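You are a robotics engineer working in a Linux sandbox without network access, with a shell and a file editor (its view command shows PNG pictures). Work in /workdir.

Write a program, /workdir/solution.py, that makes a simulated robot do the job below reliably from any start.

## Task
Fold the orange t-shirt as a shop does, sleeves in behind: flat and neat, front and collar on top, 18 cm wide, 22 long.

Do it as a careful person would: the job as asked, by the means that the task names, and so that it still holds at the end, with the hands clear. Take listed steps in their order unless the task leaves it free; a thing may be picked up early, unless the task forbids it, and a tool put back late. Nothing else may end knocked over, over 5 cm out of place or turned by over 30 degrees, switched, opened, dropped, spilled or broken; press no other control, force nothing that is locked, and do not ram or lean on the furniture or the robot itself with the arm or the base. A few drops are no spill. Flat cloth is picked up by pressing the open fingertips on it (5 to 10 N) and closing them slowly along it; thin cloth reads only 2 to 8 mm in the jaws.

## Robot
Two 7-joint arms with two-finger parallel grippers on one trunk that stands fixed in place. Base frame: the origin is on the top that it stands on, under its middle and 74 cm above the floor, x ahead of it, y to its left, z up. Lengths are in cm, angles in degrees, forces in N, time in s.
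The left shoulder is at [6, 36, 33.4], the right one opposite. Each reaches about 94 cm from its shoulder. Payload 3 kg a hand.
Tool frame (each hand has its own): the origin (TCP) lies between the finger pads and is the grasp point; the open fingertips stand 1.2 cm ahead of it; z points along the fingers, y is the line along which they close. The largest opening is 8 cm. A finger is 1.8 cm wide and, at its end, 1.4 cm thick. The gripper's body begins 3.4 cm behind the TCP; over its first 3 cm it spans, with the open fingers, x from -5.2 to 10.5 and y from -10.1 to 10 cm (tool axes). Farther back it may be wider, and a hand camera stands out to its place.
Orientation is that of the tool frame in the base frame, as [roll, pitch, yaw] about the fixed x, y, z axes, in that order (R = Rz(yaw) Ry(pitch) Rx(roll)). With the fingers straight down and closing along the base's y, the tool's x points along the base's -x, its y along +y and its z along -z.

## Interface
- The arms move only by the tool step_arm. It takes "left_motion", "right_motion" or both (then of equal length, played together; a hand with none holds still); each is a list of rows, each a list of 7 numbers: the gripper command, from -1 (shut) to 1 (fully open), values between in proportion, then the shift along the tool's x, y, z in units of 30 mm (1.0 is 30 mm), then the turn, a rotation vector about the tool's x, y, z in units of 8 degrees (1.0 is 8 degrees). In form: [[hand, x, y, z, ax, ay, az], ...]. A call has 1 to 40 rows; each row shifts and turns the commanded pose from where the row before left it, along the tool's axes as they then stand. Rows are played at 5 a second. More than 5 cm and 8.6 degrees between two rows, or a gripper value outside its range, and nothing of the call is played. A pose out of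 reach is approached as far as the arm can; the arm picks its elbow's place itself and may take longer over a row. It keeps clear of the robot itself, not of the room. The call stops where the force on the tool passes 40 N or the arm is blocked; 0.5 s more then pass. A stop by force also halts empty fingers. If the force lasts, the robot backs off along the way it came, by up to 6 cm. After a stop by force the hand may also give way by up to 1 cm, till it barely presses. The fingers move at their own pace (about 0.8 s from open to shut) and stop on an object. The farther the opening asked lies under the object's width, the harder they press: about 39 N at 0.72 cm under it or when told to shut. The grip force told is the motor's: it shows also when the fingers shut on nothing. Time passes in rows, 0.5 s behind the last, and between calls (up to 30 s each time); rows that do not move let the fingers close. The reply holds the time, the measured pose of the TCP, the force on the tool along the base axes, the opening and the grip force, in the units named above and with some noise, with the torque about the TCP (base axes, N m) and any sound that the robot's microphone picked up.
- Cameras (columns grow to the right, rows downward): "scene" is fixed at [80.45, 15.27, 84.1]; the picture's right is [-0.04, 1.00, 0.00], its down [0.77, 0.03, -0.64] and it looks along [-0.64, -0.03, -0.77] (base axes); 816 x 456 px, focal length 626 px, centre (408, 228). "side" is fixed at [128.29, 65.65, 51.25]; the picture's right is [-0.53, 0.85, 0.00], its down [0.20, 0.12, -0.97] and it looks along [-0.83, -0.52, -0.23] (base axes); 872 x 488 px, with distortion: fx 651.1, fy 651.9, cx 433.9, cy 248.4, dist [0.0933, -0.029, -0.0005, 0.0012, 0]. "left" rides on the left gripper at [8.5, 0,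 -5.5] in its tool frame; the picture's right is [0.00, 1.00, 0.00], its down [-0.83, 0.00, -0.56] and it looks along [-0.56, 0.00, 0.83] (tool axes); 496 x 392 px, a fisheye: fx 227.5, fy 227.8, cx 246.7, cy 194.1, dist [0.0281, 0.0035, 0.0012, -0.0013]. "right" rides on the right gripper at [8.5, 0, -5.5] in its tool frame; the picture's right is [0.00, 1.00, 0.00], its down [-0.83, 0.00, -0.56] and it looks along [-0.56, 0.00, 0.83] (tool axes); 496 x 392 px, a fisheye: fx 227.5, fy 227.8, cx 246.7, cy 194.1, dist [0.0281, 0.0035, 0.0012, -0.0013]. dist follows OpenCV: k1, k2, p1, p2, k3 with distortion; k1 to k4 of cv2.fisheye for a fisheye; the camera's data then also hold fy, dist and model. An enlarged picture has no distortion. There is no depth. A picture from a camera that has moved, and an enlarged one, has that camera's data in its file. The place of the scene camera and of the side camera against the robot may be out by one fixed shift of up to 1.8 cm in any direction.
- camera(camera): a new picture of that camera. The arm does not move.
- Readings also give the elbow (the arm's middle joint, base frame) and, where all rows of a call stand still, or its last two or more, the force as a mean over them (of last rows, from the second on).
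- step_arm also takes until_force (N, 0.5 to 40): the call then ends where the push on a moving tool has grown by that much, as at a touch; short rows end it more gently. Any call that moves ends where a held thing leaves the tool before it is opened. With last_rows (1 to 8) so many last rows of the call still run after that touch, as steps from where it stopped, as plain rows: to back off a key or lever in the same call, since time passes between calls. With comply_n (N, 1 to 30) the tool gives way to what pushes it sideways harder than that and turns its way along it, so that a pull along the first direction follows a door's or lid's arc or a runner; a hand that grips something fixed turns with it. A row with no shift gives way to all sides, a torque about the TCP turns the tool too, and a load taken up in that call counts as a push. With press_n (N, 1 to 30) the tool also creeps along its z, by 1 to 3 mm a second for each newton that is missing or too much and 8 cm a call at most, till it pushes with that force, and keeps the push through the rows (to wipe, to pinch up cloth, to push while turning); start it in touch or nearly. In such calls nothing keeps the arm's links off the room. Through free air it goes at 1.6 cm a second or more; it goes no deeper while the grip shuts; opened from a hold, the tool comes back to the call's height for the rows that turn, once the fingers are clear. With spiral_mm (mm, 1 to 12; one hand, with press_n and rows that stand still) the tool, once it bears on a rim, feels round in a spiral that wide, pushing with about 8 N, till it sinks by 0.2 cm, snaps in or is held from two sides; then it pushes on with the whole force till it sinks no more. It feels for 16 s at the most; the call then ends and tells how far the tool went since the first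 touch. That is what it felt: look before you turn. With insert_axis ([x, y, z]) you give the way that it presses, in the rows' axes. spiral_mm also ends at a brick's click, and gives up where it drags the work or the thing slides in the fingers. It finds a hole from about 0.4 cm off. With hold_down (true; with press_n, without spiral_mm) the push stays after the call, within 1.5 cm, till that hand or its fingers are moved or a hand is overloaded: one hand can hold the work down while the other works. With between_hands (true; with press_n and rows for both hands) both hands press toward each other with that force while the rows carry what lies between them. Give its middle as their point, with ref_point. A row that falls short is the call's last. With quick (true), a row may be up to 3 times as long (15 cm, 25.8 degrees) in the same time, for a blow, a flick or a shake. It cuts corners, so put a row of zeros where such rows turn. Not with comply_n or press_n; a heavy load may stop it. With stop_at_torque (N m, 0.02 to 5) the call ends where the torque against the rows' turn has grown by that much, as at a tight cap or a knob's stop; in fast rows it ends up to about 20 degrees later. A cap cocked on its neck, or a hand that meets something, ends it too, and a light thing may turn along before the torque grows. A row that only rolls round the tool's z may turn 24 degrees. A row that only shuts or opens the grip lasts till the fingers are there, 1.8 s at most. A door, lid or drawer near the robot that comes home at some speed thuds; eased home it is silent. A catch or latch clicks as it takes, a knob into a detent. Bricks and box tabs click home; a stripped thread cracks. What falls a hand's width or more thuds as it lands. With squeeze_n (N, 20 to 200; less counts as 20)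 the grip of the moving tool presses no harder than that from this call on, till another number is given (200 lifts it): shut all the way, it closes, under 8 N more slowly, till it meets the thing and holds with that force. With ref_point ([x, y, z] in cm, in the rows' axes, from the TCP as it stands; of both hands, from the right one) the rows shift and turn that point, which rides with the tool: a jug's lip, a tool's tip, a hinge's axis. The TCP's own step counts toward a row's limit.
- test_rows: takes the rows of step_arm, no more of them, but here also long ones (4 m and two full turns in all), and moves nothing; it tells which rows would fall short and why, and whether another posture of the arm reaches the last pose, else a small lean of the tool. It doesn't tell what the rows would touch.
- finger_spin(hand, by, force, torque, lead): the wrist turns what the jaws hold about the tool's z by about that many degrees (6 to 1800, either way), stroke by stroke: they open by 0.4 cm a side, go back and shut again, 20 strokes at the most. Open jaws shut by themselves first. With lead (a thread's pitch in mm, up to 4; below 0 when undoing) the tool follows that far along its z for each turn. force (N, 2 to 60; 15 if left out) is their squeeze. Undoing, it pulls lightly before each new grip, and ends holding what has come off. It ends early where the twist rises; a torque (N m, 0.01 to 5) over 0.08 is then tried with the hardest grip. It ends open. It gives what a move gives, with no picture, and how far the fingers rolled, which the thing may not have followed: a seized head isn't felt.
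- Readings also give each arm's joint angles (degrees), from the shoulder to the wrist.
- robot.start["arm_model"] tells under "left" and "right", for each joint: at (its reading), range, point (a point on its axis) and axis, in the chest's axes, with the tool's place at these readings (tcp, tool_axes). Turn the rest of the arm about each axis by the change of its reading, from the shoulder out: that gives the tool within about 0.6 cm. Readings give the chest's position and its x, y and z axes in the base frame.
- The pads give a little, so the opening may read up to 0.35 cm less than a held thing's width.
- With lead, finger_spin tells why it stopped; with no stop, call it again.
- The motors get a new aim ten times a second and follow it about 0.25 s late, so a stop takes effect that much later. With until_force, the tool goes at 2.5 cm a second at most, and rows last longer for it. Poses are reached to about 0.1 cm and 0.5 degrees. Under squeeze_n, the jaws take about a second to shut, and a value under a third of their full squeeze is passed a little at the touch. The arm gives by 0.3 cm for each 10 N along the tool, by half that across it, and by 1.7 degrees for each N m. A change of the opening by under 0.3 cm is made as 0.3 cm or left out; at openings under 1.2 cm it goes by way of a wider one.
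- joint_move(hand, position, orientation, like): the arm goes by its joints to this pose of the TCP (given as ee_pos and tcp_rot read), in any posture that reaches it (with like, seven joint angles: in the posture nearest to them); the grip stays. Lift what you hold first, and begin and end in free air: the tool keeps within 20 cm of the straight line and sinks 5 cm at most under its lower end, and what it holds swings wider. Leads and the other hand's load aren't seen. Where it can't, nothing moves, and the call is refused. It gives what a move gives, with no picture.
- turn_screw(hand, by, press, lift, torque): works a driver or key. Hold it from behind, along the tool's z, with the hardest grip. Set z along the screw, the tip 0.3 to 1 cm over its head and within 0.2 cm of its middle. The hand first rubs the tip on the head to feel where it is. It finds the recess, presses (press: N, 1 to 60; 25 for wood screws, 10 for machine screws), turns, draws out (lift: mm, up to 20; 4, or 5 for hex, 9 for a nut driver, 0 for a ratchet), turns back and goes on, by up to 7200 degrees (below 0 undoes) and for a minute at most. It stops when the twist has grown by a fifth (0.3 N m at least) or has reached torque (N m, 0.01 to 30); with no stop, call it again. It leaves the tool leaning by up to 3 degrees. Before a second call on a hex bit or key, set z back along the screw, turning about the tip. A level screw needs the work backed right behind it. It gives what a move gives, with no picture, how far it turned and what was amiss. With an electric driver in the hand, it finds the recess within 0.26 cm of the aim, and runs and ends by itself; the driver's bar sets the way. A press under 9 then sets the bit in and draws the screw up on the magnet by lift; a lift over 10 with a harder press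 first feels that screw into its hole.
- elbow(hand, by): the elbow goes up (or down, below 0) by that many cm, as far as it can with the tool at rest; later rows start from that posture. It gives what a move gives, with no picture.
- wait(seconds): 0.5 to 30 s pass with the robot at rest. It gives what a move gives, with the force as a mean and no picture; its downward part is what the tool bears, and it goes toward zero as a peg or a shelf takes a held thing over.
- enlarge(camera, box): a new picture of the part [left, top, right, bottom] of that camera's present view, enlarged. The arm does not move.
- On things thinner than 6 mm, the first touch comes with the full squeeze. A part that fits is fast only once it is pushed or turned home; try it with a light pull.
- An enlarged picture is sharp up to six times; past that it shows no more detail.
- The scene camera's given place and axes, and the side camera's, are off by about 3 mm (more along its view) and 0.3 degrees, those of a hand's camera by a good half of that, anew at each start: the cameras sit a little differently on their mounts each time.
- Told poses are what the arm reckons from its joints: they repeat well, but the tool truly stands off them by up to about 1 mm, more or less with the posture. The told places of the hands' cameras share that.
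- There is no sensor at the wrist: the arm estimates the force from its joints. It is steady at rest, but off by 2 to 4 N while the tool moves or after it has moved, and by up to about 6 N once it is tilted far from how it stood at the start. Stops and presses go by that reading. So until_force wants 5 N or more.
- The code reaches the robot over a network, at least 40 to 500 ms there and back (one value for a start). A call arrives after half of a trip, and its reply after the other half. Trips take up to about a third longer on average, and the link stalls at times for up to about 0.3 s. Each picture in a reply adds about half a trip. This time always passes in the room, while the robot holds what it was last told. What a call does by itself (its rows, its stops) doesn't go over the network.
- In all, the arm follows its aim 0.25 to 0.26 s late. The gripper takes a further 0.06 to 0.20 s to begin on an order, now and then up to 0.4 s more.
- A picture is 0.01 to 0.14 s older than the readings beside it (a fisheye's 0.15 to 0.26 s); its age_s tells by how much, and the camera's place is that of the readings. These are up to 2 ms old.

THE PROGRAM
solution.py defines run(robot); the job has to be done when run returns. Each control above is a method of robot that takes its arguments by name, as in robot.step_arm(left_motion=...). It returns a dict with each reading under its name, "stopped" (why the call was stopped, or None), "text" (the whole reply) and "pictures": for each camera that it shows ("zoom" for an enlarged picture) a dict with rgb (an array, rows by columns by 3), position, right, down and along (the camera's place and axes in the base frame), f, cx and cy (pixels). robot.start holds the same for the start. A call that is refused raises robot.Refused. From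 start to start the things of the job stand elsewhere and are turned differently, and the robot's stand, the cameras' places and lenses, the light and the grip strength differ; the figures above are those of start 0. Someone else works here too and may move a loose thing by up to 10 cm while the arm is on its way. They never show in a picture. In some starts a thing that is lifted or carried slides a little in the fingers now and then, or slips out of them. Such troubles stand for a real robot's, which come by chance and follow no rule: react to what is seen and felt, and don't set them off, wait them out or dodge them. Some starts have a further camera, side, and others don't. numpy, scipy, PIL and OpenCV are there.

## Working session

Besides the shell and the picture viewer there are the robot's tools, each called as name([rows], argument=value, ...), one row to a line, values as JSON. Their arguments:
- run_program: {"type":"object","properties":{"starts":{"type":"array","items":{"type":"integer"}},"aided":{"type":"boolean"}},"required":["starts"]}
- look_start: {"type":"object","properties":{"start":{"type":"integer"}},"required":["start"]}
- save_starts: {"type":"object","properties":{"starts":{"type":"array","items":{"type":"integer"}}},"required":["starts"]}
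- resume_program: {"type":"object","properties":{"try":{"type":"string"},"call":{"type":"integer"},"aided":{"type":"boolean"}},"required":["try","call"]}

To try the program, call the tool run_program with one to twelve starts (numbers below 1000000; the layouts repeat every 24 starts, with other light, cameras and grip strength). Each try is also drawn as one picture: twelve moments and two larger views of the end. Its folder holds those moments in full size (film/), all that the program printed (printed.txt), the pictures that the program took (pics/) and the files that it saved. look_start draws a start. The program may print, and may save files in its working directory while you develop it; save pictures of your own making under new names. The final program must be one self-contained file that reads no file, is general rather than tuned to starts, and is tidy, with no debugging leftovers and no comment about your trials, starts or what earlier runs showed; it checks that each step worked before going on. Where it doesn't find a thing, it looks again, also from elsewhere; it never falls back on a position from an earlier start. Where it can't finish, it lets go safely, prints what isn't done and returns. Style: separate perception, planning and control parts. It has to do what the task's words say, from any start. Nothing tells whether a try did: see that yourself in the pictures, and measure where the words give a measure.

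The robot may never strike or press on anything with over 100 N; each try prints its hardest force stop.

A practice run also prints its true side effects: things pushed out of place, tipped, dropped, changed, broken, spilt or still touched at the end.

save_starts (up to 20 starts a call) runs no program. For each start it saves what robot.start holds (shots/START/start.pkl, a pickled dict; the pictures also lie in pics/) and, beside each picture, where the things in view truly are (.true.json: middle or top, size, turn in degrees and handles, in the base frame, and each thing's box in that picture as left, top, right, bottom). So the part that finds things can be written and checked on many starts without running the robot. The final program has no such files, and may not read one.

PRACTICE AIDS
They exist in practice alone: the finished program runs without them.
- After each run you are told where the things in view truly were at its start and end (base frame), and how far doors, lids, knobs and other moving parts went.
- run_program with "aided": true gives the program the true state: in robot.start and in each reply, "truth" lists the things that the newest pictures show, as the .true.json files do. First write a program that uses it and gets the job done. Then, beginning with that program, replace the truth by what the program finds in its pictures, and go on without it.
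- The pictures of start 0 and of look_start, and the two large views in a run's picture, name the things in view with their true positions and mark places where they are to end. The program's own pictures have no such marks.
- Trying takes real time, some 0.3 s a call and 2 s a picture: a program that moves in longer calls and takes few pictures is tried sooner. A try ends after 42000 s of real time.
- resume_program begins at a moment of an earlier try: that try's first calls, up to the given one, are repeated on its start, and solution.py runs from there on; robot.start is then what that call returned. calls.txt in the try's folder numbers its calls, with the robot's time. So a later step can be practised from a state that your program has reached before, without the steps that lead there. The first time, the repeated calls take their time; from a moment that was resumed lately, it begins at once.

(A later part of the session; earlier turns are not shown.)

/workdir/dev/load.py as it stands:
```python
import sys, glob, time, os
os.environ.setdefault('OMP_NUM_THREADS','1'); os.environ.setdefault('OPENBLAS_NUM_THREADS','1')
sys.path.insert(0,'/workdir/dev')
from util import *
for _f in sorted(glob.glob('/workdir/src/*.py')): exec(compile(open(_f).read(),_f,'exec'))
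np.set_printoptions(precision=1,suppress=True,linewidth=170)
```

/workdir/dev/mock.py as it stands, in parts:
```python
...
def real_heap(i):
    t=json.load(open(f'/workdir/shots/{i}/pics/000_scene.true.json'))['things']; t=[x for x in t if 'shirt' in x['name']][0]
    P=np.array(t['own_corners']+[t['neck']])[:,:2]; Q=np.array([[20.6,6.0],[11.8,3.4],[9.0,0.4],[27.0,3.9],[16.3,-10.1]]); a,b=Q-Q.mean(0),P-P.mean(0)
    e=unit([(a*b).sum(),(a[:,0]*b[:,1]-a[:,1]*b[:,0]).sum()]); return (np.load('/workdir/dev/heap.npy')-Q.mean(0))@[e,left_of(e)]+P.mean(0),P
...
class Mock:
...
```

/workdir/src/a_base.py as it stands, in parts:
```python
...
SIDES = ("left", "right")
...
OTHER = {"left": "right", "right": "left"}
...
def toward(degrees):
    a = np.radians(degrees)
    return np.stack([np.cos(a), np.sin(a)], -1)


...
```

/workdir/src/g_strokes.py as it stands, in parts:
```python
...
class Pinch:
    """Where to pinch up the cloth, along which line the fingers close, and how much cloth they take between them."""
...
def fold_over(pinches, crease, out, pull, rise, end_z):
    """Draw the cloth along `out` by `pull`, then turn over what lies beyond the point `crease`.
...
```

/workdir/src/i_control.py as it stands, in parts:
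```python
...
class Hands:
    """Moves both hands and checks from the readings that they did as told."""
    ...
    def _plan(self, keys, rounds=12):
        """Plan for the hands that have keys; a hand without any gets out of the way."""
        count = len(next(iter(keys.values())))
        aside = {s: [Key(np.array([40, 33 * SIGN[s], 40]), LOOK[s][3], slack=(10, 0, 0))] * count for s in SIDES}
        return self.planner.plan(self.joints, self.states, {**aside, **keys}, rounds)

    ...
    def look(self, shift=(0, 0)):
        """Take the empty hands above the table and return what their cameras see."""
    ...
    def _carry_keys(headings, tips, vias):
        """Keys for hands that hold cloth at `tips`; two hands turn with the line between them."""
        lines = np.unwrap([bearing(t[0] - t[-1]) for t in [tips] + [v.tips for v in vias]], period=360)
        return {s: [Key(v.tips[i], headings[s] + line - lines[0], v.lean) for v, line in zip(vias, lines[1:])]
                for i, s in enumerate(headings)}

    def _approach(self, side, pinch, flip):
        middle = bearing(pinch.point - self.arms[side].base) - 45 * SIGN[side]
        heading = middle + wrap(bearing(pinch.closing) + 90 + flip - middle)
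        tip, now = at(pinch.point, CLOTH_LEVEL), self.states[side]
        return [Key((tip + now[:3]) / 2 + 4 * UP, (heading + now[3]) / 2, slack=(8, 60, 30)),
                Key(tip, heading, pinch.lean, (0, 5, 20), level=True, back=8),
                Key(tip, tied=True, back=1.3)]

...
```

```bash
cd /workdir && cat src/g_strokes.py src/h_steps.py
```

```text
HOLD = np.array([33.0, 0.0, 46.0])
INSET = 0.9
WIDE_OPEN = 8.0
EDGE_LEAN, TURNED_LEAN = 15.0, 38.0
SECOND_CHOICE = 50.0
LAG = 0.0


@dataclass
class Pinch:
    """Where to pinch up the cloth, along which line the fingers close, and how much cloth they take between them."""
    closing: np.ndarray
    bite: float
    thickness: float = 0.0
    lean: tuple = (0.0, 0.0)
    point: np.ndarray = None
    opening: float = 0.0
    cost: float = 0.0

    def gathers(self, direction):
        """How much cloth the closing fingers draw in from that direction."""
        return self.bite / 2 * abs(self.closing @ direction)


@dataclass
class Via:
    """Where the pinches are carried, one row each, and how the hands lean there."""
    tips: np.ndarray
    lean: tuple = (0.0, 0.0)


def pinches_on(scene, tip, like, turns):
    """Pinches as near to `tip` as both fingers stand on cloth: `like`, turned by each angle at its cost."""
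    near = tip + np.mgrid[-6:6.1:CELL, -6:6.1:CELL].reshape(2, -1).T
    for angle, cost in turns.items():
        closing = toward(bearing(like.closing) + angle)
        fingers = near[:, None] + np.outer([-0.5, 0, 0.5], closing) * like.bite
        points = near[(np.minimum(lookup(scene.depth, fingers), scene.edge - fingers[..., 0]) >= INSET).all(1)]
        if len(points):
            point = points[np.argmin(norm(points - tip))]
            yield replace(like, point=point, closing=closing, opening=like.bite, cost=cost + norm(point - tip) ** 2 / 2)


def pinches_astride(scene, tip, like):
    """Pinches in which the fingers stand on the table on either side of a corner, and so take all its layers."""
    ring = toward(np.arange(0, 360, 6))
    bisector = bearing(np.clip(lookup(scene.depth, tip + 2.8 * ring) + 0.5, 0, 1) @ ring)
    ahead, aside = np.mgrid[-1.5:5:0.1, -4.5:4.51:0.1]
    for angle in (0, 17, -17, 32, -32):
        inward = toward(bisector + angle)
        cloth = lookup(scene.depth, tip + ahead[..., None] * inward + aside[..., None] * left_of(inward)) > 0
        depths, widths = ahead[:, 0] - ahead[cloth].min(), 0.1 * cloth.sum(1)
        row = np.argmax((depths > 1.0) & (widths > like.bite) | (depths > 0.7 * like.bite))
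        taken = aside[cloth & (ahead < ahead[row, 0] + 0.7)]
        if len(taken) and np.ptp(taken) + 0.6 < WIDE_OPEN and widths[row] > 1:
            point = tip + ahead[row, 0] * inward + (taken.min() + taken.max()) / 2 * left_of(inward)
            opening = min(np.ptp(taken) + 1.0, WIDE_OPEN)
            if point[0] + abs(inward[1]) * opening / 2 < scene.edge - 0.5:
                yield Pinch(left_of(inward), widths[row], 0.0, like.lean, point, opening, angle ** 2 / 70)


def spot_at(scene, tip, like, turns, misses):
    """The ways to pinch the cloth at a tip. After a miss the fingers take more cloth, and in the other way."""
    like = replace(like, bite=like.bite + 0.5 * min(misses, 3))
    kinds = [pinches_astride(scene, tip, like), pinches_on(scene, tip, like, turns)]
    first, second = kinds[::-1] if misses % 2 else kinds
    return [*first, *(replace(pinch, cost=pinch.cost + SECOND_CHOICE) for pinch in second)]


def pair(middle, twist, width):
    """Left and right hand's tips for a pair that is turned by `twist` from lying along y."""
    half = at(toward(90 + twist), 0) * width / 2
    return np.array([middle + half, middle - half])


def span(pinches):
    """Length of the cloth that is left between two pinches once they are shut."""
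    line = pinches[0].point - pinches[1].point
    return norm(line) - 0.5 * sum(p.gathers(unit(line)) for p in pinches)


def hoist(pinches, middle, twist):
    """Lift the cloth by the left and the right pinch, on the way to hanging at `middle` with that twist."""
    left, right = (p.point for p in pinches)
    start, first_twist = (left + right) / 2, wrap(bearing(left - right) - 90)
    halfway = np.maximum((start + middle[:2]) / 2, [30, -99])
    return [Via(pair(at(start, 6), first_twist, span(pinches))),
            Via(pair(at(halfway, 28), (first_twist + twist) / 2, span(pinches)))]


def lay(start, end, twist, width, hang, last_lean=10.0):
    """Lower the hanging cloth while drawing it from start to end, so that it comes to lie behind the hands."""
    stages = (0, hang + 3, 0), (0.14, 0.86 * hang + 2.5, 0), (0.52 - LAG, 0.52 * hang, 5), (0.88, 4.5, last_lean / 2), (1, 1.3, last_lean)
    return [Via(pair(at(start + part * (end - start), z), twist, width), lean * unit(end - start))
            for part, z, lean in stages]


def fold_over(pinches, crease, out, pull, rise, end_z):
    """Draw the cloth along `out` by `pull`, then turn over what lies beyond the point `crease`.

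    The hands go along half ellipses; `rise` is their height as a part of their radius.
    """
    points = np.array([p.point for p in pinches])
    radii = np.maximum((points - crease) @ out - [0.7 * p.gathers(out) for p in pinches], 1.5)
    lifted = Via(np.column_stack([points, np.full(len(points), 1.0)]), pinches[0].lean)
    if len(pinches) == 2:
        points = points.mean(0) + (points - points.mean(0)) * span(pinches) / norm(points[0] - points[1])
    hinges = points + np.outer(pull - (points - crease) @ out, out)
    vias = [lifted]
    for angle in np.radians([0, 45, 90, 130, 160, 180]):
        part = (1 - np.cos(angle)) / 2
        z = 1.2 + (end_z - 1.2) * part + (rise * radii - 0.5) * np.sin(angle)
        lean = np.interp(angle, (0, np.pi), (EDGE_LEAN, -TURNED_LEAN))
        vias.append(Via(np.column_stack([hinges + np.outer(radii * np.cos(angle), out), z]), lean * out))
    return vias


def last_way(route):
    return unit((route[-1].tips - route[-3].tips).mean(0)[:2])


HANG = 43.0
WIDEST_ALONG_Y, WIDEST = 33.0, 50.0
HEAP_BITE, HEM_BITE, FOLD_BITE = 3.6, 2.8, 2.8
SIDE_ALLOWANCE, CROSS_ALLOWANCE = 0.0, 0.6
SIDE_RISE, CROSS_RISE = 0.8, 0.7
CLEAR_OF_TRUNK = 33.0
HEM_DOUBT = 3.5
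ANY_WAY = dict.fromkeys((0, 45, 90, 135), 0)
ROUGHLY = {0: 0, 35: 6, -35: 6, 70: 20, -70: 20}


@dataclass
class Corners:
    """Two places to hang the shirt by. Of a hem, the way to the collar and the side on top are known."""
    points: np.ndarray
    spots: list
    up: np.ndarray = None
    face_up: bool = False

    def twists(self, pinches, way):
        """The twists of the hands with which a lay along `way` may leave the shirt face down."""
        line = pinches[0].point - pinches[1].point
        if self.up is None:
            return sorted((90, -90), key=lambda twist: -toward(90 + twist) @ line)
        handed = np.sign(left_of(line) @ self.up) * (-1 if self.face_up else 1)
        return [twist for twist in (90, -90) if handed * left_of(toward(90 + twist)) @ way < 0]


def heap_spot(scene, tip, misses):
    like = Pinch(unit(scene.centre - tip), HEAP_BITE, 0.8 if scene.area < 400 else 0.3)
    return spot_at(scene, tip, like, ANY_WAY, misses)


def corner_choices(scene, up, last_held, misses):
    """Pairs of corners, best first: those that look like the hem, then those that look like the two cuffs."""
    tips = scene.tips()
    cuffs = {tip: like_cuff(scene, tip) for tip in tips}
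    pairs = [[a, b] for a, b in itertools.combinations(tips, 2) if norm(scene.outline[a] - scene.outline[b]) > 14]
    for doubt, ends in sorted((unlike_hem(scene, ends, up), ends) for ends in pairs)[:2]:
        if scene.area > 500 and doubt < HEM_DOUBT:
            corners = scene.outline[ends]
            like = Pinch(inward_of(scene, corners), HEM_BITE, 0.2)
            yield Corners(corners, [spot_at(scene, c, like, ROUGHLY, misses) for c in corners], like.closing, scene.face_up)

    def promise(ends):
        one_edge = max(scene.stitched[scene.between(*ends)].mean() - 0.5, 0)
        tried = (norm(scene.outline[ends, None] - last_held).min(1) < 6).all()
        return cuffs[ends[0]] + cuffs[ends[1]] - 2 * one_edge - tried

    for ends in sorted(pairs, key=promise, reverse=True)[:5]:
        yield Corners(scene.outline[ends], [heap_spot(scene, c, misses) for c in scene.outline[ends]])


def lane(edge):
    """How far ahead of the robot the shirt is laid."""
    return np.clip(edge - 19.5, 24.5, 31.0)


def lays_along_y(corners, pinches, width, edge):
    """Lays along the front of the robot, best first, each with its twist."""
    lays = []
    for out, before, beyond in ((0, 24.5, 21.0), (2.5, 22.0, 20.0)):
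        for way in (1, -1):
            start, end = np.array([[lane(edge) + out, -way * before], [lane(edge) + out, way * beyond]])
            lays += [(lay(start, end, twist, width, HANG, 10.0 if corners.up is None else 30.0), twist)
                     for twist in corners.twists(pinches, unit(end - start))[:1]]
    return lays


def lays_along_x(width, edge):
    """Lays away from the robot, for a hold that is too wide to be laid along its front."""
    return [lay(np.array([x, 0.0]), np.array([min(edge - 2.5, x + 31), 0.0]), 0, width, 31)
            for x in lane(edge) - np.array([11, 8, 5])]


def trails(pinch, edge):
    """Routes on which one hand draws a heap out along the front of the robot."""
    return [[Via(np.array([tip])) for tip in (at(pinch.point, 6), [lane(edge), -way * 18, 40], [lane(edge), way * 18, 3])]
            for way in (1, -1)]


def side_fold(scene, shirt, side, tips, misses):
    """Spots and routes that turn one side of the shirt over its crease, by the tips that jut out there."""
    out = side * shirt.across
    like = Pinch(shirt.up, FOLD_BITE, 0.2, EDGE_LEAN * out)
    spots = []
    for tip in tips:
        retreat = shirt.up if shirt.local(tip)[1] < 20 else 0.5 * shirt.up - out
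        nearby = pinches_on(scene, tip + 3.5 * retreat, like, {angle: cost + 80 for angle, cost in ROUGHLY.items()})
        spots.append([*spot_at(scene, tip, like, ROUGHLY, misses), *nearby])
    crease = shirt.place([side * (WIDTH / 2 + SIDE_ALLOWANCE), LENGTH])
    wanted = min(CLEAR_OF_TRUNK + WIDTH / 2, scene.edge - 2.0) - crease[0] if side == OUTER and len(tips) == 2 else 0.0
    pulls = sorted({max(part * wanted, 0.0) for part in (1.0, 0.6)}, reverse=True)
    return spots, lambda pinches: [fold_over(pinches, crease, out, pull, SIDE_RISE, 1.7) for pull in pulls]


def cross_fold(scene, shirt, misses):
    """Spots and routes that turn the collar half over the hem half, by its two corners."""
    u, v = shirt.local(scene.outline).T
    like = Pinch(shirt.up, FOLD_BITE, 0.4)
    spots = [spot_at(scene, scene.outline[np.argmax(side * u + 0.8 * v)], like, ANY_WAY, misses) for side in (INNER, OUTER)]
    crease = shirt.place([0, v.max() - LENGTH - CROSS_ALLOWANCE])
    return spots, lambda pinches: [fold_over(pinches, crease, shirt.up, 0.0, CROSS_RISE, 2.4)]
```

```bash
cd /workdir && cat src/i_control.py src/j_job.py
```

```text
LOOK = {s: np.array([33.0, 15 * SIGN[s], 35.0, -90 * SIGN[s], 0.0, 0.0]) for s in SIDES}
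RISE = np.r_[UP, 0, 0, 0]
SHUT, EMPTY = 0.0, 0.1
FINGER_WIDTH = 1.8
ARM_GIVE = 0.02
ON_TABLE = -0.08
RANK_COST = 25.0
RELAXED = 0.97


@dataclass
class Reach:
    """Which hands take which pinches, and how they get there."""
    sides: tuple
    pinches: list
    route: list
    motion: Motion


class Hands:
    """Moves both hands and checks from the readings that they did as told."""

    def __init__(self, robot):
        self.robot = robot
        chest = np.array(robot.start["chest position"])
        self.arms = {s: Arm(s, robot.start["arm_model"][s], chest) for s in SIDES}
        self.planner = MotionPlanner(self.arms)
        self.opening = {s: WIDE_OPEN for s in SIDES}
        self.states = {s: LOOK[s] / 2 for s in SIDES}
        self.holding = ()
        self._read(robot.start)

    def _read(self, reply):
        self.reply = reply
        self.joints = {s: np.radians(reply[s + "_joint angles"]) for s in SIDES}
        for s in SIDES:
            rot = Rot.from_euler("xyz", reply[s + "_tcp_rot"], degrees=True).as_matrix()
            self.states[s] = np.r_[reply[s + "_ee_pos"] + TIP_AHEAD * rot[:, 2], angles_of(rot, self.states[s][3])]

    def _step(self, paths, **options):
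        """One call that takes the hands through the given states, a row for each."""
        motions = {}
        for s, path in paths.items():
            pos, rot = tool_pose(np.vstack([self.states[s], path]))
            moves = np.stack([np.diff(pos, axis=0) / 3, np.degrees(turn_between(rot[:-1], rot[1:])) / 8], 1)
            grip = np.full(len(path), self.opening[s] / 4 - 1)
            motions[s + "_motion"] = np.column_stack([grip, (moves @ rot[:-1]).reshape(-1, 6)]).tolist()
        try:
            reply = self.robot.step_arm(**motions, **options)
        except self.robot.Refused as refusal:
            raise Trouble(f"a move was refused: {refusal}") from refusal
        aims = {**self.states, **{s: np.array(path[-1]) for s, path in paths.items()}}
        self.states = {s: (self.states[s] + aims[s]) / 2 for s in SIDES}
        self._read(reply)
        if reply["stopped"]:
            return reply["stopped"]
        if any(norm(self.states[s][:3] - aims[s][:3]) > 1.5 for s in SIDES):
            return "an arm fell short of its goal"
        self.states = aims
        return None

    def _stay(self, sides, rows=1, **options):
        return self._step({s: np.tile(self.states[s], (rows, 1)) for s in sides}, **options)

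    def _play(self, states, pace=4.5):
        """Pass through the states at `pace` cm a row."""
        corners = np.array([np.vstack([self.states[s], states[s]]) for s in states])
        pos, _ = tool_pose(corners)
        turns = norm(np.diff(corners[..., 3:], axis=1))
        spans = np.maximum(norm(np.diff(pos, axis=1)) / pace, turns / 7.2).max(0)
        rows = np.concatenate([np.linspace(corners[:, i], corners[:, i + 1], int(np.ceil(n + 1e-6)) + 1)[1:]
                               for i, n in enumerate(spans)])
        for part in np.array_split(rows, -(-len(rows) // 40)):
            stopped = self._step(dict(zip(states, np.swapaxes(part, 0, 1))))
            if stopped:
                raise Trouble(stopped)

    def _plan(self, keys, rounds=12):
        """Plan for the hands that have keys; a hand without any gets out of the way."""
        count = len(next(iter(keys.values())))
        aside = {s: [Key(np.array([40, 33 * SIGN[s], 40]), LOOK[s][3], slack=(10, 0, 0))] * count for s in SIDES}
        return self.planner.plan(self.joints, self.states, {**aside, **keys}, rounds)

    def tips(self):
        return np.array([self.states[s][:3] for s in self.holding])

    def _views(self, sides):
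        return [View(self.robot.camera(camera=s)["pictures"][s]) for s in sides]

    def close_up(self, views, points):
        """An enlarged picture of these points of the table, by the hand whose view shows them better."""
        def worth(side):
            view, raised = views[SIDES.index(side)], np.column_stack([points, np.zeros(len(points))])
            return 40 * (view.project(raised)[1] & ~view.behind_gripper(raised)).mean() - norm(raised - view.pos).mean()

        side = max(SIDES, key=worth)
        whole = views[SIDES.index(side)]
        try:
            return View(self.robot.enlarge(camera=side, box=whole.box(points, 5.0))["pictures"]["zoom"], whole)
        except self.robot.Refused:
            return whole

    def look(self, shift=(0, 0)):
        """Take the empty hands above the table and return what their cameras see."""
        if any(norm(self.states[s] - LOOK[s]) > 2 for s in SIDES):
            self.opening = {s: WIDE_OPEN for s in SIDES}
            halfway = {s: (self.states[s] + LOOK[s]) / 2 for s in SIDES}
            motion = self._plan({s: [Key(h[:3] + [3, 0, 3], h[3], h[4:], (8, 40, 25)),
                                     Key(LOOK[s][:3], LOOK[s][3], slack=(0, 0, 0))] for s, h in halfway.items()})
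            raised = {s: [np.r_[at(state, max(state[2], 18)), state[3:]]] for s, state in self.states.items()}
            with contextlib.suppress(Trouble):
                self._play(motion.states if motion.breach < 1.5 else raised)
            self._settle_postures()
        if any(shift):
            self._play({s: [LOOK[s] + np.r_[shift, 0, 0, 0, 0]] for s in SIDES})
        return self._views(SIDES)

    def _settle_postures(self):
        """Take an arm to its looking pose by its joints, if it is not there with its elbow on top."""
        for s in SIDES + SIDES[:1]:
            if abs(self.joints[s][2]) > np.radians(10) or norm(self.states[s][:3] - LOOK[s][:3]) > 2:
                pos, rot = tool_pose(LOOK[s])
                q = np.radians([[40, -25, 0, 135, 0, 65, -50]])
                for _ in range(30):
                    q = self.arms[s].follow(q * (np.arange(7) != 2), pos[None], rot[None])
                euler = Rot.from_matrix(rot).as_euler("xyz", degrees=True)
                with contextlib.suppress(self.robot.Refused):
                    self._read(self.robot.joint_move(hand=s, position=pos.tolist(), orientation=euler.tolist(),
                                                     like=np.degrees(q[0]).tolist()))
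                    self.states[s][3] = LOOK[s][3] + wrap(self.states[s][3] - LOOK[s][3])

    @staticmethod
    def _carry_keys(headings, tips, vias):
        """Keys for hands that hold cloth at `tips`; two hands turn with the line between them."""
        lines = np.unwrap([bearing(t[0] - t[-1]) for t in [tips] + [v.tips for v in vias]], period=360)
        return {s: [Key(v.tips[i], headings[s] + line - lines[0], v.lean) for v, line in zip(vias, lines[1:])]
                for i, s in enumerate(headings)}

    def _approach(self, side, pinch, flip):
        middle = bearing(pinch.point - self.arms[side].base) - 45 * SIGN[side]
        heading = middle + wrap(bearing(pinch.closing) + 90 + flip - middle)
        tip, now = at(pinch.point, CLOTH_LEVEL), self.states[side]
        return [Key((tip + now[:3]) / 2 + 4 * UP, (heading + now[3]) / 2, slack=(8, 60, 30)),
                Key(tip, heading, pinch.lean, (0, 5, 20), level=True, back=8),
                Key(tip, tied=True, back=1.3)]

    def _approaches(self, side, spot):
        """The easiest ways for one hand to take one of a spot's pinches."""
        found = []
        for pinch, flip in itertools.product(spot, (0, 180)):
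            keys = self._approach(side, pinch, flip)
            motion = self._plan({side: keys}, rounds=5)
            if motion.breach < 1.3:
                found.append((motion.cost + pinch.cost, pinch, keys))
        return [way[1:] for way in sorted(found, key=lambda way: way[0])[:5]]

    def reach(self, spots, routes):
        """The best safe way to pinch the spots, one hand for each, and carry them along a route; or None.

        `routes` gives the routes, best first, for the pinches in the order left hand, right hand.
        """
        if len(spots) == 1:
            shares = [((s,), spots) for s in SIDES]
        else:
            shares = [(SIDES, (a, b)) for a, b in (spots, spots[::-1])
                      if norm(a[0].point - b[0].point) > 9 and unit(a[0].point - b[0].point)[1] > -0.6]
        choices = []
        for sides, ordered in shares:
            found = []
            for ways in itertools.product(*map(self._approaches, sides, ordered)):
                pinches, keys = zip(*ways)
                if routes(pinches):
                    motion = self._plan(dict(zip(sides, keys)), rounds=7)
                    found += [(motion.cost + sum(p.cost for p in pinches), sides, pinches, keys)] * bool(motion.breach < 1.2)
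            choices += sorted(found, key=lambda c: c[0])[:6]
        best, least = None, np.inf
        for base_cost, sides, pinches, keys in sorted(choices, key=lambda c: c[0]):
            for rank, route in enumerate(routes(pinches)):
                if base_cost + RANK_COST * rank > least:
                    break
                onward = self._carry_keys({s: k[1].heading for s, k in zip(sides, keys)}, [p.point for p in pinches], route)
                motion = self._plan({s: k + onward[s] for s, k in zip(sides, keys)})
                cost = motion.cost + RANK_COST * rank + sum(p.cost for p in pinches)
                if motion.safe and cost < least:
                    best, least = Reach(sides, pinches, route, motion), cost
        return best

    def hover(self, reach):
        """Take the open fingers above their spots and return what their cameras see there."""
        self.opening.update({s: p.opening for s, p in zip(reach.sides, reach.pinches)})
        self._play({s: states[:2] for s, states in reach.motion.states.items()})
        return self._views(reach.sides)

    def press(self, reach):
        """Lower the fingertips step by step till they bear on the cloth or the table."""
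        self.holding = reach.sides
        states = np.array([reach.motion.states[s][2] for s in self.holding])
        lean = np.radians(norm(states[:, 4:]))
        to_lowest_edge = unit(states[:, 4:]) * (FINGER_WIDTH / 2 * np.cos(lean) * np.minimum(lean / 0.2, 1))[:, None]
        states[:, :2] = [p.point for p in reach.pinches] - to_lowest_edge
        floor = FINGER_WIDTH / 2 * np.sin(lean) + [0.05 if p.thickness else ON_TABLE for p in reach.pinches]
        states[:, 2] = floor + [p.thickness for p in reach.pinches]
        idle = self._pushes()
        self._play({s: [reach.motion.states[s][2] + p.thickness * RISE, *(state + np.outer([0.45, 0.2, 0], RISE))]
                    for s, p, state in zip(self.holding, reach.pinches, states)}, pace=2.4)
        for _ in range(6):
            pushes = self._pushes() - idle
            change = np.select([pushes < 4.0, pushes < 6.5, pushes > 15], [-0.45, -0.12, (pushes - 10) * ARM_GIVE])
            heights = np.maximum(states[:, 2] + change, floor)
            if np.abs(heights - states[:, 2]).max() < 0.05:
                return
            states[:, 2] = heights
            self._play({s: [state] for s, state in zip(self.holding, states)})

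    def close(self):
        """Close the fingers along the cloth and lift it a little; close higher where it pushes back too hard."""
        self.opening.update({s: SHUT for s in self.holding})
        for rise in (0.0, 0.25, 0.25):
            if not self._step({s: self.states[s] + np.outer([rise, rise, 0.9], RISE) for s in self.holding}):
                return self._check_hold()
        raise Trouble("the fingers do not close")

    def _pushes(self):
        return np.array([self.reply[s + "_wrist_force"][2] for s in self.holding])

    def _check_hold(self):
        if any(self.reply[s + "_grip_width"] < EMPTY for s in self.holding):
            raise Lost("there is no cloth between the fingers")

    def way(self, routes):
        """The first route along which the hands can safely take what they hold, with its motion."""
        tried = []
        for route in routes:
            motion = self._plan(self._carry_keys({s: self.states[s][3] for s in self.holding}, self.tips(), route))
            tried.append((route, motion))
            if motion.safe:
                break
        route, motion = min(tried, key=lambda way: way[1].breach)
        if motion.breach > 1.4:
            raise Trouble("there is no safe way on")
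        return route, motion

    def carry(self, motion, part=slice(None), pace=4.5):
        self._play({s: states[part] for s, states in motion.states.items()}, pace)
        self._check_hold()

    def raise_elbows(self):
        for s in SIDES:
            if abs(np.sin(self.joints[s][1]) * np.sin(self.joints[s][2])) > 0.2:
                with contextlib.suppress(self.robot.Refused):
                    self._read(self.robot.elbow(hand=s, by=10))

    def stretch(self, limit):
        """Draw the hands apart. Returns the width at which the cloth is just taut, or None if that is past the limit."""
        left, right = self.tips()
        room = max((limit - norm(left - right)) / 2, 0.1)
        steps = np.linspace(0, room, min(int(room / 0.4) + 2, 41))[1:, None]
        apart = steps * np.r_[unit(left - right), 0, 0, 0]
        taut = self._step({s: self.states[s] + SIGN[s] * apart for s in SIDES}, until_force=5)
        self._check_hold()
        return RELAXED * float(norm(np.subtract(*self.tips()))) if taut else None

    def rest(self, rows):
        self._stay(self.holding, rows)

    def release(self, opening, away=(0.0, 0.0)):
        """Let go and draw the fingers out of the cloth."""
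        sides, self.holding = self.holding, ()
        self.opening.update({s: opening for s in sides})
        self._stay(sides)
        keys = {s: [Key(self.states[s][:3] + at(away, 0), tied=True),
                    Key(self.states[s][:3] + at(away, 3), self.states[s][3], self.states[s][4:], (1.5, 10, 15), back=4)]
                for s in sides}
        motion = self._plan(keys, rounds=5)
        if motion.breach > 1.4:
            motion = self._plan({s: [Key(self.states[s][:3], tied=True, back=6)] for s in sides}, rounds=3)
        self._play(motion.states, pace=3.5)

    def put_down(self, edge):
        """After a failed step: lower whatever is held onto the middle of the table, and let go."""
        if self.holding and self.tips()[:, 2].max() > 20:
            self.holding = tuple(s for s in self.holding if self.reply[s + "_grip_width"] >= EMPTY)
            if self.holding:
                tips, middle = self.tips(), np.array([min(edge - 17, 30), 0, 6])
                lowered = [tips - tips.mean(0) + middle]
                lowered += [pair(middle, twist, min(norm(tips[0] - tips[-1]), 25))[:len(tips)] for twist in (0, 45, -45)]
                lowered.sort(key=lambda low: low[:, 0].max() > edge - 9)
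                with contextlib.suppress(Trouble):
                    self.carry(self.way([[Via(low + 25 * UP), Via(low)] for low in lowered])[1])
        if self.holding:
            with contextlib.suppress(Trouble):
                self.release(4.0)


MOST_STEPS = 16
JUTS = 2.0
TOLERANCE = 2.0


class Job:
    """Spreads the shirt out face down, folds its sides in and its collar half over, and looks after each step."""

    def __init__(self, robot):
        self.hands = Hands(robot)
        self.views, self.scene, self.edge = None, None, FARTHEST
        self.up, self.doubted, self.last_held = np.zeros(2), np.zeros(2), np.zeros((1, 2))
        self.steps = self.misses = 0

    def look(self, level=CLOTH_LEVEL):
        for shift in ((0, 0), (0, 0), (4, 14), (4, -14)):
            with contextlib.suppress(Trouble):
                self.views = self.hands.look(shift)
                self.scene = Scene(self.views, level, self.edge)
                self.edge = self.scene.edge
                return
        raise GiveUp("the shirt is not to be seen on the table")

    def step(self, spots, routes, carry=None):
        """Pinch the spots, carry them and let go. Returns the route, False if it failed, None if there is no way."""
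        def onto_table(pinches):
            return [route for route in routes(pinches) if route[-1].tips[:, 0].max() < self.edge - 0.5]

        reach = self.hands.reach(spots, onto_table) if all(spots) else None
        if not reach:
            return None
        self.steps += 1
        if self.steps > MOST_STEPS:
            raise GiveUp("it took too many steps")
        try:
            self._check_unmoved(self.hands.hover(reach), reach.pinches)
            self.hands.press(reach)
            self.hands.close()
            route = (carry or self._turn_over)(reach)
        except Trouble as trouble:
            print(f"step {self.steps} failed: {trouble}")
            self.misses += isinstance(trouble, Lost)
            self.hands.put_down(self.edge)
            return False
        self.misses = 0
        return route

    def _check_unmoved(self, views, pinches):
        """Compare close views with the scene, unless a second look from above has already settled that doubt."""
        if norm(self.scene.centre - self.doubted) > 0.5 and not all(map(self.scene.agrees, views, (p.point for p in pinches))):
            self.doubted = self.scene.centre
            raise Trouble("the shirt seems to have been moved")

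    def _turn_over(self, reach):
        self.hands.carry(reach.motion, slice(3, None), pace=2.8)
        self.hands.release(3.0, 2.5 * last_way(reach.route))
        return reach.route

    def _lay(self, routes):
        self.hands.raise_elbows()
        route, motion = self.hands.way(routes)
        self.hands.carry(motion, pace=3.5)
        self.hands.release(3.5, 2.5 * last_way(route))
        return route

    def _lay_by_hem(self, corners, reach):
        self.up = np.zeros(2)
        self.hands.carry(reach.motion, slice(3, 6))
        full = span(reach.pinches) + HEM_WIDTH + 0.5 - min(norm(np.subtract(*corners.points)), HEM_WIDTH)
        width = self.hands.stretch(full) or full
        routes = [route for route, _ in lays_along_y(corners, reach.pinches, width, self.edge)]
        routes.sort(key=lambda route: norm(route[0].tips - self.hands.tips()).sum())
        return self._lay(routes[:3] + lays_along_x(width, self.edge)[1:])

    def _spread(self, corners, reach):
        self.up = np.zeros(2)
        self.hands.carry(reach.motion, slice(3, 6))
        width = self.hands.stretch(WIDEST) or WIDEST
        routes = [route for route, _ in lays_along_y(corners, reach.pinches, width, self.edge) if width < WIDEST_ALONG_Y]
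        return self._lay(routes + lays_along_x(width, self.edge))

    def hang_by(self, corners):
        def by_hem(pinches):
            return [hoist(pinches, route[0].tips.mean(0), twist) + route
                    for route, twist in lays_along_y(corners, pinches, max(span(pinches), 23), self.edge)]

        def by_tips(pinches):
            raised = hoist(pinches, HOLD, 0) + [Via(pair(HOLD, 0, span(pinches)))]
            if span(pinches) > WIDEST_ALONG_Y:
                return [raised + lays_along_x(span(pinches), self.edge)[1]]
            return [raised + route for route, _ in lays_along_y(corners, pinches, max(span(pinches), 25), self.edge)]

        routes, carry = (by_tips, self._spread) if corners.up is None else (by_hem, self._lay_by_hem)
        return self.step(corners.spots, routes, lambda reach: carry(corners, reach))

    def draw_out(self):
        """With no two corners in reach, draw the heap out by one."""
        for tip in self.scene.outline[self.scene.tips()]:
            if self.step([heap_spot(self.scene, tip, self.misses)], lambda pinches: trails(pinches[0], self.edge)) is not None:
                self.up = np.zeros(2)
                return
        raise GiveUp("no corner of the shirt is within reach")

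    def hang_once(self):
        """Hang the shirt by two corners and lay it down again. Returns its pose if it then lies spread out."""
        self.scene.read_stitches([self.hands.close_up(self.views, part) for part in self.scene.quarters()])
        tries = map(self.hang_by, corner_choices(self.scene, self.up, self.last_held, self.misses))
        route = next((route for route in tries if route is not None), None)
        if route is None:
            self.draw_out()
        self.look()
        if not route:
            return None
        shirt = find_shirt(self.scene, -last_way(route))
        spread = shirt.misfit < 2.2 and shirt.gaps(self.scene)[0] < 9 and abs(shirt.up[0]) < 0.4
        self.up, self.last_held = 0.8 * shirt.up if spread else 0.4 * last_way(route), route[-1].tips[:, :2]
        return shirt if spread else None

    def spread_out(self):
        """Lay the shirt flat on its face; with each fair lay that falls short, a little less will do."""
        leeway = 1.0
        while True:
            shirt = self.hang_once()
            if shirt and not self.scene.face_up:
                if shirt.misfit < 1.4 * leeway and (shirt.gaps(self.scene) < leeway * np.array([6.0, 3.5, 2.2])).all():
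                    return shirt
                leeway += 0.2

    def fold_side(self, shirt, side):
        """Fold in whatever juts out past the crease on one side."""
        for _ in range(4):
            tips = [tip for tip, past in shirt.jutting(self.scene, side) if past > JUTS]
            if not tips:
                return shirt
            for taken in [tips] + [[tip] for tip in tips[::-1]] * (len(tips) > 1):
                if self.step(*side_fold(self.scene, shirt, side, taken, self.misses)) is not None:
                    break
            else:
                raise Trouble("a side of the shirt is out of reach")
            self.look()
            shirt = follow_shirt(self.scene, shirt, side)
        raise Trouble("a side of the shirt does not stay folded")

    def fold_across(self, shirt):
        """Fold the collar half over, and return the width and the length of the result."""
        for _ in range(3):
            if self.step(*cross_fold(self.scene, shirt, self.misses)) is None:
                raise Trouble("the collar is out of reach")
            self.look(level=1.2)
            size = packet_size(self.scene, shirt.up)
            if size[1] < 35:
                return size
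            shirt = follow_shirt(self.scene, shirt, INNER)
        raise Trouble("the collar half does not stay folded")

    def fold(self):
        shirt = self.spread_out()
        for side in (OUTER, INNER):
            shirt = self.fold_side(shirt, side)
        self.up = np.zeros(2)
        size = self.fold_across(shirt)
        if not self.scene.face_up or np.abs(size - [WIDTH, LENGTH]).max() > TOLERANCE or self.scene.area < 0.82 * size.prod():
            raise Trouble(f"the folded shirt, {size[0]:.1f} cm wide and {size[1]:.1f} cm long, is not neat")
        return size


def run(robot):
    job = Job(robot)
    try:
        job.look()
        while True:
            try:
                width, length = job.fold()
                print(f"The shirt is folded, front on top: {width:.1f} cm wide, {length:.1f} cm long.")
                return
            except Trouble as trouble:
                print(f"Starting over: {trouble}.")
    except GiveUp as reason:
        print(f"The shirt is not folded as asked: {reason}.")
```

```bash
cd /workdir && cat dev/x3.py dev/logged.py dev/mock.py tmp/m3.py tmp/m4.py
```

```text
# opening, settle, cross hands
VAR = {3: '2.8 none 1', 4: '2.4 jerk 1', 5: '2.8 wait 2', 6: '2.2 none 2', 8: '3.0 jerk 1', 10: '2.4 wait 1', 12: '2.8 jerk 2', 0: '2.8 none 1',
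       1: '2.4 none 1', 2: '2.8 jerk 2', 11: '2.2 wait 1', 17: '2.8 none 2'}
LIMIT = 9600
def cross_two(scene, shirt, misses):
    like = Pinch(shirt.up, FOLD_OPENING, 0.4)
    spots = [spot_at(scene, shirt.place([u, 42.5]), like, {0: 8, 30: 4, -30: 4, 55: 0, -55: 0}, misses) for u in (8, -8)]
    return spots, cross_one(scene, shirt, misses)[1]
cross_one = cross_fold
class DevHands(Hands):
    def reach(self, spots, routes):
        t = time.time(); r = Hands.reach(self, spots, routes)
        log('reach', [s[0].point for s in spots], f'{time.time()-t:.0f}s', r and (r.sides, round(r.motion.cost), round(float(r.motion.breach), 2), [(p.point, round(bearing(p.closing)), round(p.cost), p.opening) for p in r.pinches], [r.motion.states[s][[1, -1]].ravel() for s in r.sides]))
        return r
    def stretch(self, limit):
        w = Hands.stretch(self, limit); log('WIDTH', w)
        if w and JOB.steps > 1:
            mid = self.tips().mean(0); st = {s: np.r_[mid + RELAXED * (self.states[s][:3] - mid), self.states[s][3:]] for s in SIDES}
            if V[1] == 'wait': self._step({s: np.tile(st[s], (4, 1)) for s in SIDES})
            if V[1] == 'jerk': self._step({s: st[s] + np.outer([0, 10, 10, 0, 0, 10, 10, 0], RISE) for s in SIDES}, quick=True)
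            self.robot.camera(camera='scene')
        return w
    def release(self, *a):
        if JOB.kind == 'fold': self.robot.camera(camera='scene')
        Hands.release(self, *a)
class DevJob(Job):
    def look(self, level=CLOTH_LEVEL):
        Job.look(self, level); sc = self.scene
        self.hands.robot.enlarge(camera='left', box=[106, 0, 386, 280]); log('LOOK area', sc.area, 'edge', sc.edge, 'star', sc.print.sum() / 16)
    def step(self, spots, routes, carry=None):
        self.kind = 'hang' if carry else 'fold'; log('STEP', self.kind, self.steps + 1)
        return Job.step(self, spots, routes, carry)
    def _hang_and_lay(self, corners, reach):
        log('NOTE corners', corners.points.ravel(), corners.up, corners.face_up); return Job._hang_and_lay(self, corners, reach)
    def hang_once(self):
        sh = Job.hang_once(self); log('NOTE laid', sh, sh and sh.gaps(self.scene)); return sh
    def fold_side(self, shirt, side):
        sh = Job.fold_side(self, shirt, side); log('NOTE side', side, sh, [round(float(p), 1) for k in (-1, 1) for _, p in sh.jutting(self.scene, k)]); return sh
    def fold_across(self, shirt):
        global cross_fold
        cross_fold = cross_two if V[2] == '2' and all(cross_two(self.scene, shirt, 0)[0]) and self.hands.reach(*cross_two(self.scene, shirt, 0)) else cross_one
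        size = Job.fold_across(self, shirt); log('NOTE final', size, self.scene.area / size.prod(), self.scene.face_up)
        self.hands.robot.enlarge(camera='right', box=[106, 0, 386, 280]); return size
    def spread_out(self):
        if self.steps and time.time() - T0 > 4500: raise Guard()
        return Job.spread_out(self)
def make_job(robot):
    global JOB
    JOB = DevJob(robot); JOB.hands.__class__ = DevHands; return JOB
def run(robot):
    global V, HEM_OPENING, FOLD_OPENING, print
    V = VAR.get(layout(robot), VAR[3]).split(); HEM_OPENING = FOLD_OPENING = float(V[0]); log('VARIANT', layout(robot), V)
    print = lambda *a: log('TROUBLE', *a)
    try:
        job = make_job(Logged(robot, LIMIT)); job.look()
        while True:
            try: return log('NOTE done', job.fold())
            except Trouble as e: log('TROUBLE over', e)
    except Guard: log('GUARD')
    except Exception: log(traceback.format_exc())


import time, json, traceback
T0 = time.time()
np.set_printoptions(precision=1, suppress=True, linewidth=200)
def log(*a):
    with open('log.txt', 'a') as f: f.write(' '.join(map(str, a)) + '\n')
class Guard(BaseException): pass
class Logged:
    def __init__(self, robot, limit):
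        self.r, self.start, self.Refused, self.limit, self.n = robot, robot.start, robot.Refused, limit, 0
        self.truth = None
    def __getattr__(self, name):
        def call(**kw):
            t = time.time()
            if t - T0 > self.limit: raise Guard()
            out = getattr(self.r, name)(**kw); self.n += 1
            self.truth = ([x for x in out.get('truth', []) if 'shirt' in x['name']] + [self.truth])[0]
            opts = {k: (len(v) if k.endswith('motion') else v) for k, v in kw.items() if k not in ('like', 'position', 'orientation')}
            log(f"  #{self.n} {name} {opts} t={out.get('clock')} real={time.time()-t:.0f} T={time.time()-T0:.0f} stop={out.get('stopped')}")
            for s in ('left', 'right'):
                if s + '_motion' in kw or kw.get('hand') == s:
                    log(f"      {s[0]} p={out[s+'_ee_pos']} F={out[s+'_wrist_force']} w={out[s+'_grip_width']} q={np.round(out[s+'_joint angles']).astype(int).tolist()}")
            if 'press_n' in kw and self.n < 25: log('      text', out['text'][:400].replace('\n', ' | '))
            if name == 'camera' and kw['camera'] == 'right': log('TRUTH', self.n, json.dumps(self.truth))
            return out
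        return call
LAYOUT_X = [52.58,52.87,54.61,50.75,49.51,59.2,53.34,55.14,50.96,55.7,58.53,43.11,53.6,56.77,48.34,46.42,47.0,54.75,47.51,53.88,47.93,51.52,36.03,48.7]
LAYOUT_R = [53.56,43.28,49.44,68.23,66.09,68.26,48.2,44.55,55.2,56.25,48.04,48.31,52.6,55.38,59.44,54.04,51.48,58.08,61.04,56.4,57.45,64.87,48.0,50.73]
def layout(robot):
    return int(np.argmin(np.abs(np.array(LAYOUT_X) - robot.start['left_ee_pos'][0]) + np.abs(np.array(LAYOUT_R) - robot.start['right_ee_pos'][0])))
exec(open('/workdir/dev/load.py').read())
HALF=[tuple(p) for p in HALF_SHIRT[1:]]
TPL=np.array(HALF+[(-u,v) for u,v in HALF[::-1]],float)
def flat(o,ang,down=True):
    up=toward(ang); ac=left_of(up)*(1 if down else -1); P=lambda p:np.array(o)+np.array(p)[...,:1]*ac+np.array(p)[...,1:]*up
    return P(TPL),P([(-15,0),(15,0),(24.5,29.8),(-24.5,29.8),(0,37.)])
def heap(c):
    a=np.arange(0,360,30); return c+toward(a)*np.array([9,12,8,9,9,8,11,8,9,13,8,9])[:,None], c+np.array([[2,6],[-7,3],[-9,0],[9,5],[-2,-10.]])
def real_heap(i):
    t=json.load(open(f'/workdir/shots/{i}/pics/000_scene.true.json'))['things']; t=[x for x in t if 'shirt' in x['name']][0]
    P=np.array(t['own_corners']+[t['neck']])[:,:2]; Q=np.array([[20.6,6.0],[11.8,3.4],[9.0,0.4],[27.0,3.9],[16.3,-10.1]]); a,b=Q-Q.mean(0),P-P.mean(0)
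    e=unit([(a*b).sum(),(a[:,0]*b[:,1]-a[:,1]*b[:,0]).sum()]); return (np.load('/workdir/dev/heap.npy')-Q.mean(0))@[e,left_of(e)]+P.mean(0),P
def folded(o,ang,lo,hi):
    pts,k=flat(o,ang); ac=left_of(toward(ang)); ac=ac*np.sign(ac[0]); u=(pts-o)@ac
    return pts+np.outer(np.clip(u,lo,hi)-u,ac),k
def strip():
    return np.array([[31,-23],[38,-12],[36,10],[31,25],[27,10],[22,-12.]]),np.array([[33,0],[31,-22],[28,-18],[31,24],[30,3.]])
class Mock:
    class Refused(Exception): pass
    def __init__(s,i,script):
        s.start=start(i); s.script=script; s.k=0; s.t=0
        s.arms={k:Arm(k,s.start['arm_model'][k],np.array(s.start['chest position'])) for k in SIDES}
        s.q={k:np.radians([s.start[k+'_joint angles']]) for k in SIDES}; s.w={k:8 for k in SIDES}; s.held=0; s.stretch=3
    def pose(s,k):
        p,R,_,_=s.arms[k].forward(s.q[k]); return p[0],R[0]
    def reply(s):
        o={'clock':round(s.t,1),'stopped':None,'text':f'held {s.held:.0f}'}
        for k in SIDES:
            p,R=s.pose(k); o[k+'_ee_pos']=p.round(2).tolist(); o[k+'_tcp_rot']=Rot.from_matrix(R).as_euler('xyz',degrees=True).tolist()
            o[k+'_joint angles']=np.degrees(s.q[k][0]).tolist(); o[k+'_grip_width']=max(s.w[k],0.35); o[k+'_wrist_force']=[0,0,float(max(0,1.6-p[2])*30)]
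        t=np.c_[s.script[min(s.k,len(s.script)-1)][1],np.zeros(5)].tolist()
        o['truth']=[{'name':'shirt','own_corners':t[:4],'neck':t[4]}]
        return o
    def step_arm(s,until_force=None,press_n=None,squeeze_n=None,quick=False,**m):
        rel=False
        for k in SIDES:
            rows=m.get(k+'_motion')
            if not rows: continue
            assert len(rows)<=40
            if until_force: rows=rows[:s.stretch]
            p,R=s.pose(k)
            for r in np.array(rows):
                if norm(r[1:4])*3>(15 if quick else 5) or norm(r[4:])*8>8.6: raise s.Refused(f'long row {r}')
                p=p+R@r[1:4]*3; R=R@turn(np.radians(r[4:]*8))
                if press_n: p=p+R[:,2]*(p[2]-1.5)
                for _ in range(3): s.q[k]=s.arms[k].follow(s.q[k],p[None],R[None])
                w=(r[0]+1)*4; rel|=s.w[k]==0 and w>0; s.w[k]=w
            n=len(rows)
        s.t+=n*.2+.7; s.k+=rel; s.held+=(n*.2+.7)*(min(s.w.values())==0)
        return {**s.reply(),'stopped':until_force and 'force'}
    def joint_move(s,hand,position,orientation,like):
        s.q[hand]=np.radians([like]); return s.reply()
    def camera(s,camera):
        if camera not in SIDES: return {}
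        p,R=s.pose(camera); d=dict(s.start['pictures'][camera])
        d.update(position=p+R@[8.5,0,-5.5],right=R@[0,1,0],down=R@unit([-.83,0,-.56]),along=R@unit([-.56,0,.83]))
        v=View(d); g=np.stack(np.meshgrid(np.arange(496),np.arange(392)),-1); xy=np.clip(v.on_level(g,0.5)[...,:2],-500,500)
        m=np.zeros(GRID.shape[:2],np.uint8); cv2.fillPoly(m,[((s.script[min(s.k,len(s.script)-1)][0]-CORNER)/CELL)[:,::-1].astype(np.int32)],1)
        d['rgb']=np.where(lookup(m,xy)[...,None]>.5,[190,110,45],[150,125,85]).astype(np.uint8)
        return {'pictures':{camera:d},'truth':s.reply()['truth']}
    def elbow(s,hand,by):
        p,R=s.pose(hand)
        for i in range(40): s.q[hand]=s.arms[hand].follow(s.q[hand]*np.where(np.arange(7)==2,.8 if i<35 else 1,1),p[None],R[None])
        return s.reply()
    def enlarge(s,camera,box): return {"pictures":{"zoom":s.camera(camera).get("pictures",{}).get(camera)}}
exec(open('/workdir/dev/mock.py').read()); exec(open('/workdir/dev/why.py').read()); log=print
if not os.environ.get('WHY'): MotionPlanner.plan=_plan
exec(os.environ.get('PRE',''))
class J(Job):
    def step(s,spots,routes,carry=None):
        h=s.hands; M=h.robot; old=h.reach; got=[]
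        def reach(*a):
            t=time.time(); r=old(*a); got.append(r)
            print('  ',[p[0].point.round().tolist() for p in spots],f'{time.time()-t:.0f}s',r and (''.join(k[0] for k in r.sides),round(r.motion.cost),round(float(r.motion.breach),1),[round(p.cost) for p in r.pinches],[r.motion.states[k][[1,-1],3:].round().astype(int).ravel().tolist() for k in r.sides],r.route[-1].tips[:,:2].round().tolist()),flush=True); return r
        h.reach=reach; route=Job.step(s,spots,routes,carry); h.reach=old
        if not route: return route
        if os.environ.get('ONE'): raise GiveUp('one')
        d=last_way(route); mid=route[-1].tips.mean(0)[:2]; poly,k=M.script[0]
        if carry and s.steps==1: poly=mid+np.array([[2,-15],[2,16],[-29,14],[-32,-13]])@[d,left_of(d)]
        elif carry: poly=flat(mid+2.2*d,bearing(-d))[0]
        else:
            poly=np.concatenate([np.linspace(a,b,20) for a,b in zip(poly,np.roll(poly,-1,0))])
            c=(route[1].tips+route[-1].tips).mean(0)[:2]/2; poly=poly+(route[1].tips-route[0].tips).mean(0)[:2]; u=(poly-c)@d; poly=poly[u>0]; u=u[u>0]; poly=poly-np.outer(u*(u<1.6),d)
        M.script=[(poly,k)]; return route
for i in map(int,sys.argv[1:]):
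    print('start',i); M=Mock(i,[real_heap(i)]); j=J(M); j.edge=59.9 if i in (1,2,7,9,11,15,17,22) else 40.1 if i==0 else 45
    try: j.look(); print(j.fold(),'sim',round(M.t),'held',round(M.held))
    except (Trouble,GiveUp) as e: print('  END',e)
exec(open('/workdir/dev/mock.py').read()); os.chdir('/workdir/tmp'); open('log.txt','w')
exec(open('/workdir/solution.py').read()); T0=time.time()
i=int(sys.argv[1]); k=real_heap(i)[1]; ac=lambda *a:(folded(*a)[0],k)
M=Mock(i,[real_heap(i),(np.array([[16,23],[47,23],[45,-8],[17,-10.]]),k),ac((31,-23),90,-99,99),ac((33,-23),90,-99,9),ac((33,-23),90,-9,9),(np.array([[24,2],[42,2],[42,24],[24,24.]]),k)]); M.stretch=8
run(M)
```

```bash
cd /workdir && cat > tmp/c1.py <<'EOF'
exec(open('/workdir/dev/mock.py').read())
i=3; M=Mock(i,[real_heap(i)]); h=Hands(M); h.look()
xc=float(sys.argv[1]); yc=float(sys.argv[2]); up=np.array([0,np.sign(yc)])
H=range(-165,181,30)
for inner in sys.argv[3:]:
    print('inner hand',inner,'rows: inner heading, cols: outer heading',list(H))
    for hi in H:
        row=[]
        for ho in H:
            P={inner:Pinch(toward(hi-90),2.8,0,(0,0),np.array([xc-7.5,yc])),OTHER[inner]:Pinch(toward(ho-90),2.8,0,(0,0),np.array([xc+7.5,yc]))}
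            keys={s:h._approach(s,P[s],0) for s in SIDES}; pin=[P[s] for s in SIDES]
            m=h._plan(keys,rounds=5)
            if m.breach>1.5: row.append('   .'); continue
            route=fold_over(pin,np.array([xc,yc-21*np.sign(yc)]),up,0,0.7,2.4)
            on=h._carry_keys({s:keys[s][1].heading for s in SIDES},[p.point for p in pin],route)
            m=h._plan({s:keys[s]+on[s] for s in SIDES})
            row.append(f'{m.cost:4.0f}' if m.safe else '   x')
        print(f'{hi:5d}',''.join(row),flush=True)
EOF
(timeout 500 python3 tmp/c1.py 33 20 left > tmp/c1a.txt &  timeout 500 python3 tmp/c1.py 33 20 right > tmp/c1b.txt; wait); cat tmp/c1a.txt tmp/c1b.txt
```

```text
inner hand left rows: inner heading, cols: outer heading [-165, -135, -105, -75, -45, -15, 15, 45, 75, 105, 135, 165]
 -165    .   .   .   .   .   .   .   .   .   .  76   .
 -135    .   .   .   .   .   .   .   .   .   .   .   .
 -105    .   .   .   .   .   .   .   .   .   .   .   .
  -75    .   .   .   .   .   .   .   .   .   .   .   .
  -45    .   .   .   .   .   .   .   .   .   .   .   .
  -15    .   .   .   .   .   .   .   .   .   .   .   .
   15    .   .   .   .  52   .   .   .   .   .   .  92
   45    .   .   .   .   .   .   .   .   .   .   .   .
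   75    .   .   .   .   .   .   .   .   .   .   .   .
  105    .   .   .   .   .   .   .   .   .   .   .   .
  135    .   .   .   .   .   .   .   .   .   .   .   .
  165    .   .   .   .   .   .   .   .   .   .   .   .
inner hand right rows: inner heading, cols: outer heading [-165, -135, -105, -75, -45, -15, 15, 45, 75, 105, 135, 165]
 -165    x   x   .   .   .   .   x   .   .   .   x   x
 -135    x   x   .   .   x   x   .   .   .   .   x   x
 -105    x   .   .   .   x 136   .   .   .   .   .   x
  -75    x   x   .   .   .   .   .   .   .   .   .   x
  -45    x   .   .   .   .   x   .   x   .   .   .   x
  -15    .   .   x   .   .   x   .   x   .   .   x   x
   15   55   .   x   .   .   x   .   .   x   .   x   .
   45    x   x   x   .   .   x   x   .   .   .   x   x
   75    x   x   x   .   .   x   .   .   .   .   x   x
  105    x   .   .   .   .   .   .   .   .   .   .   x
  135    x   .   .   .   .   x   .   .   .   .   .   x
  165    x   x   .   .   x   x   .   .   .   .   x   x
```

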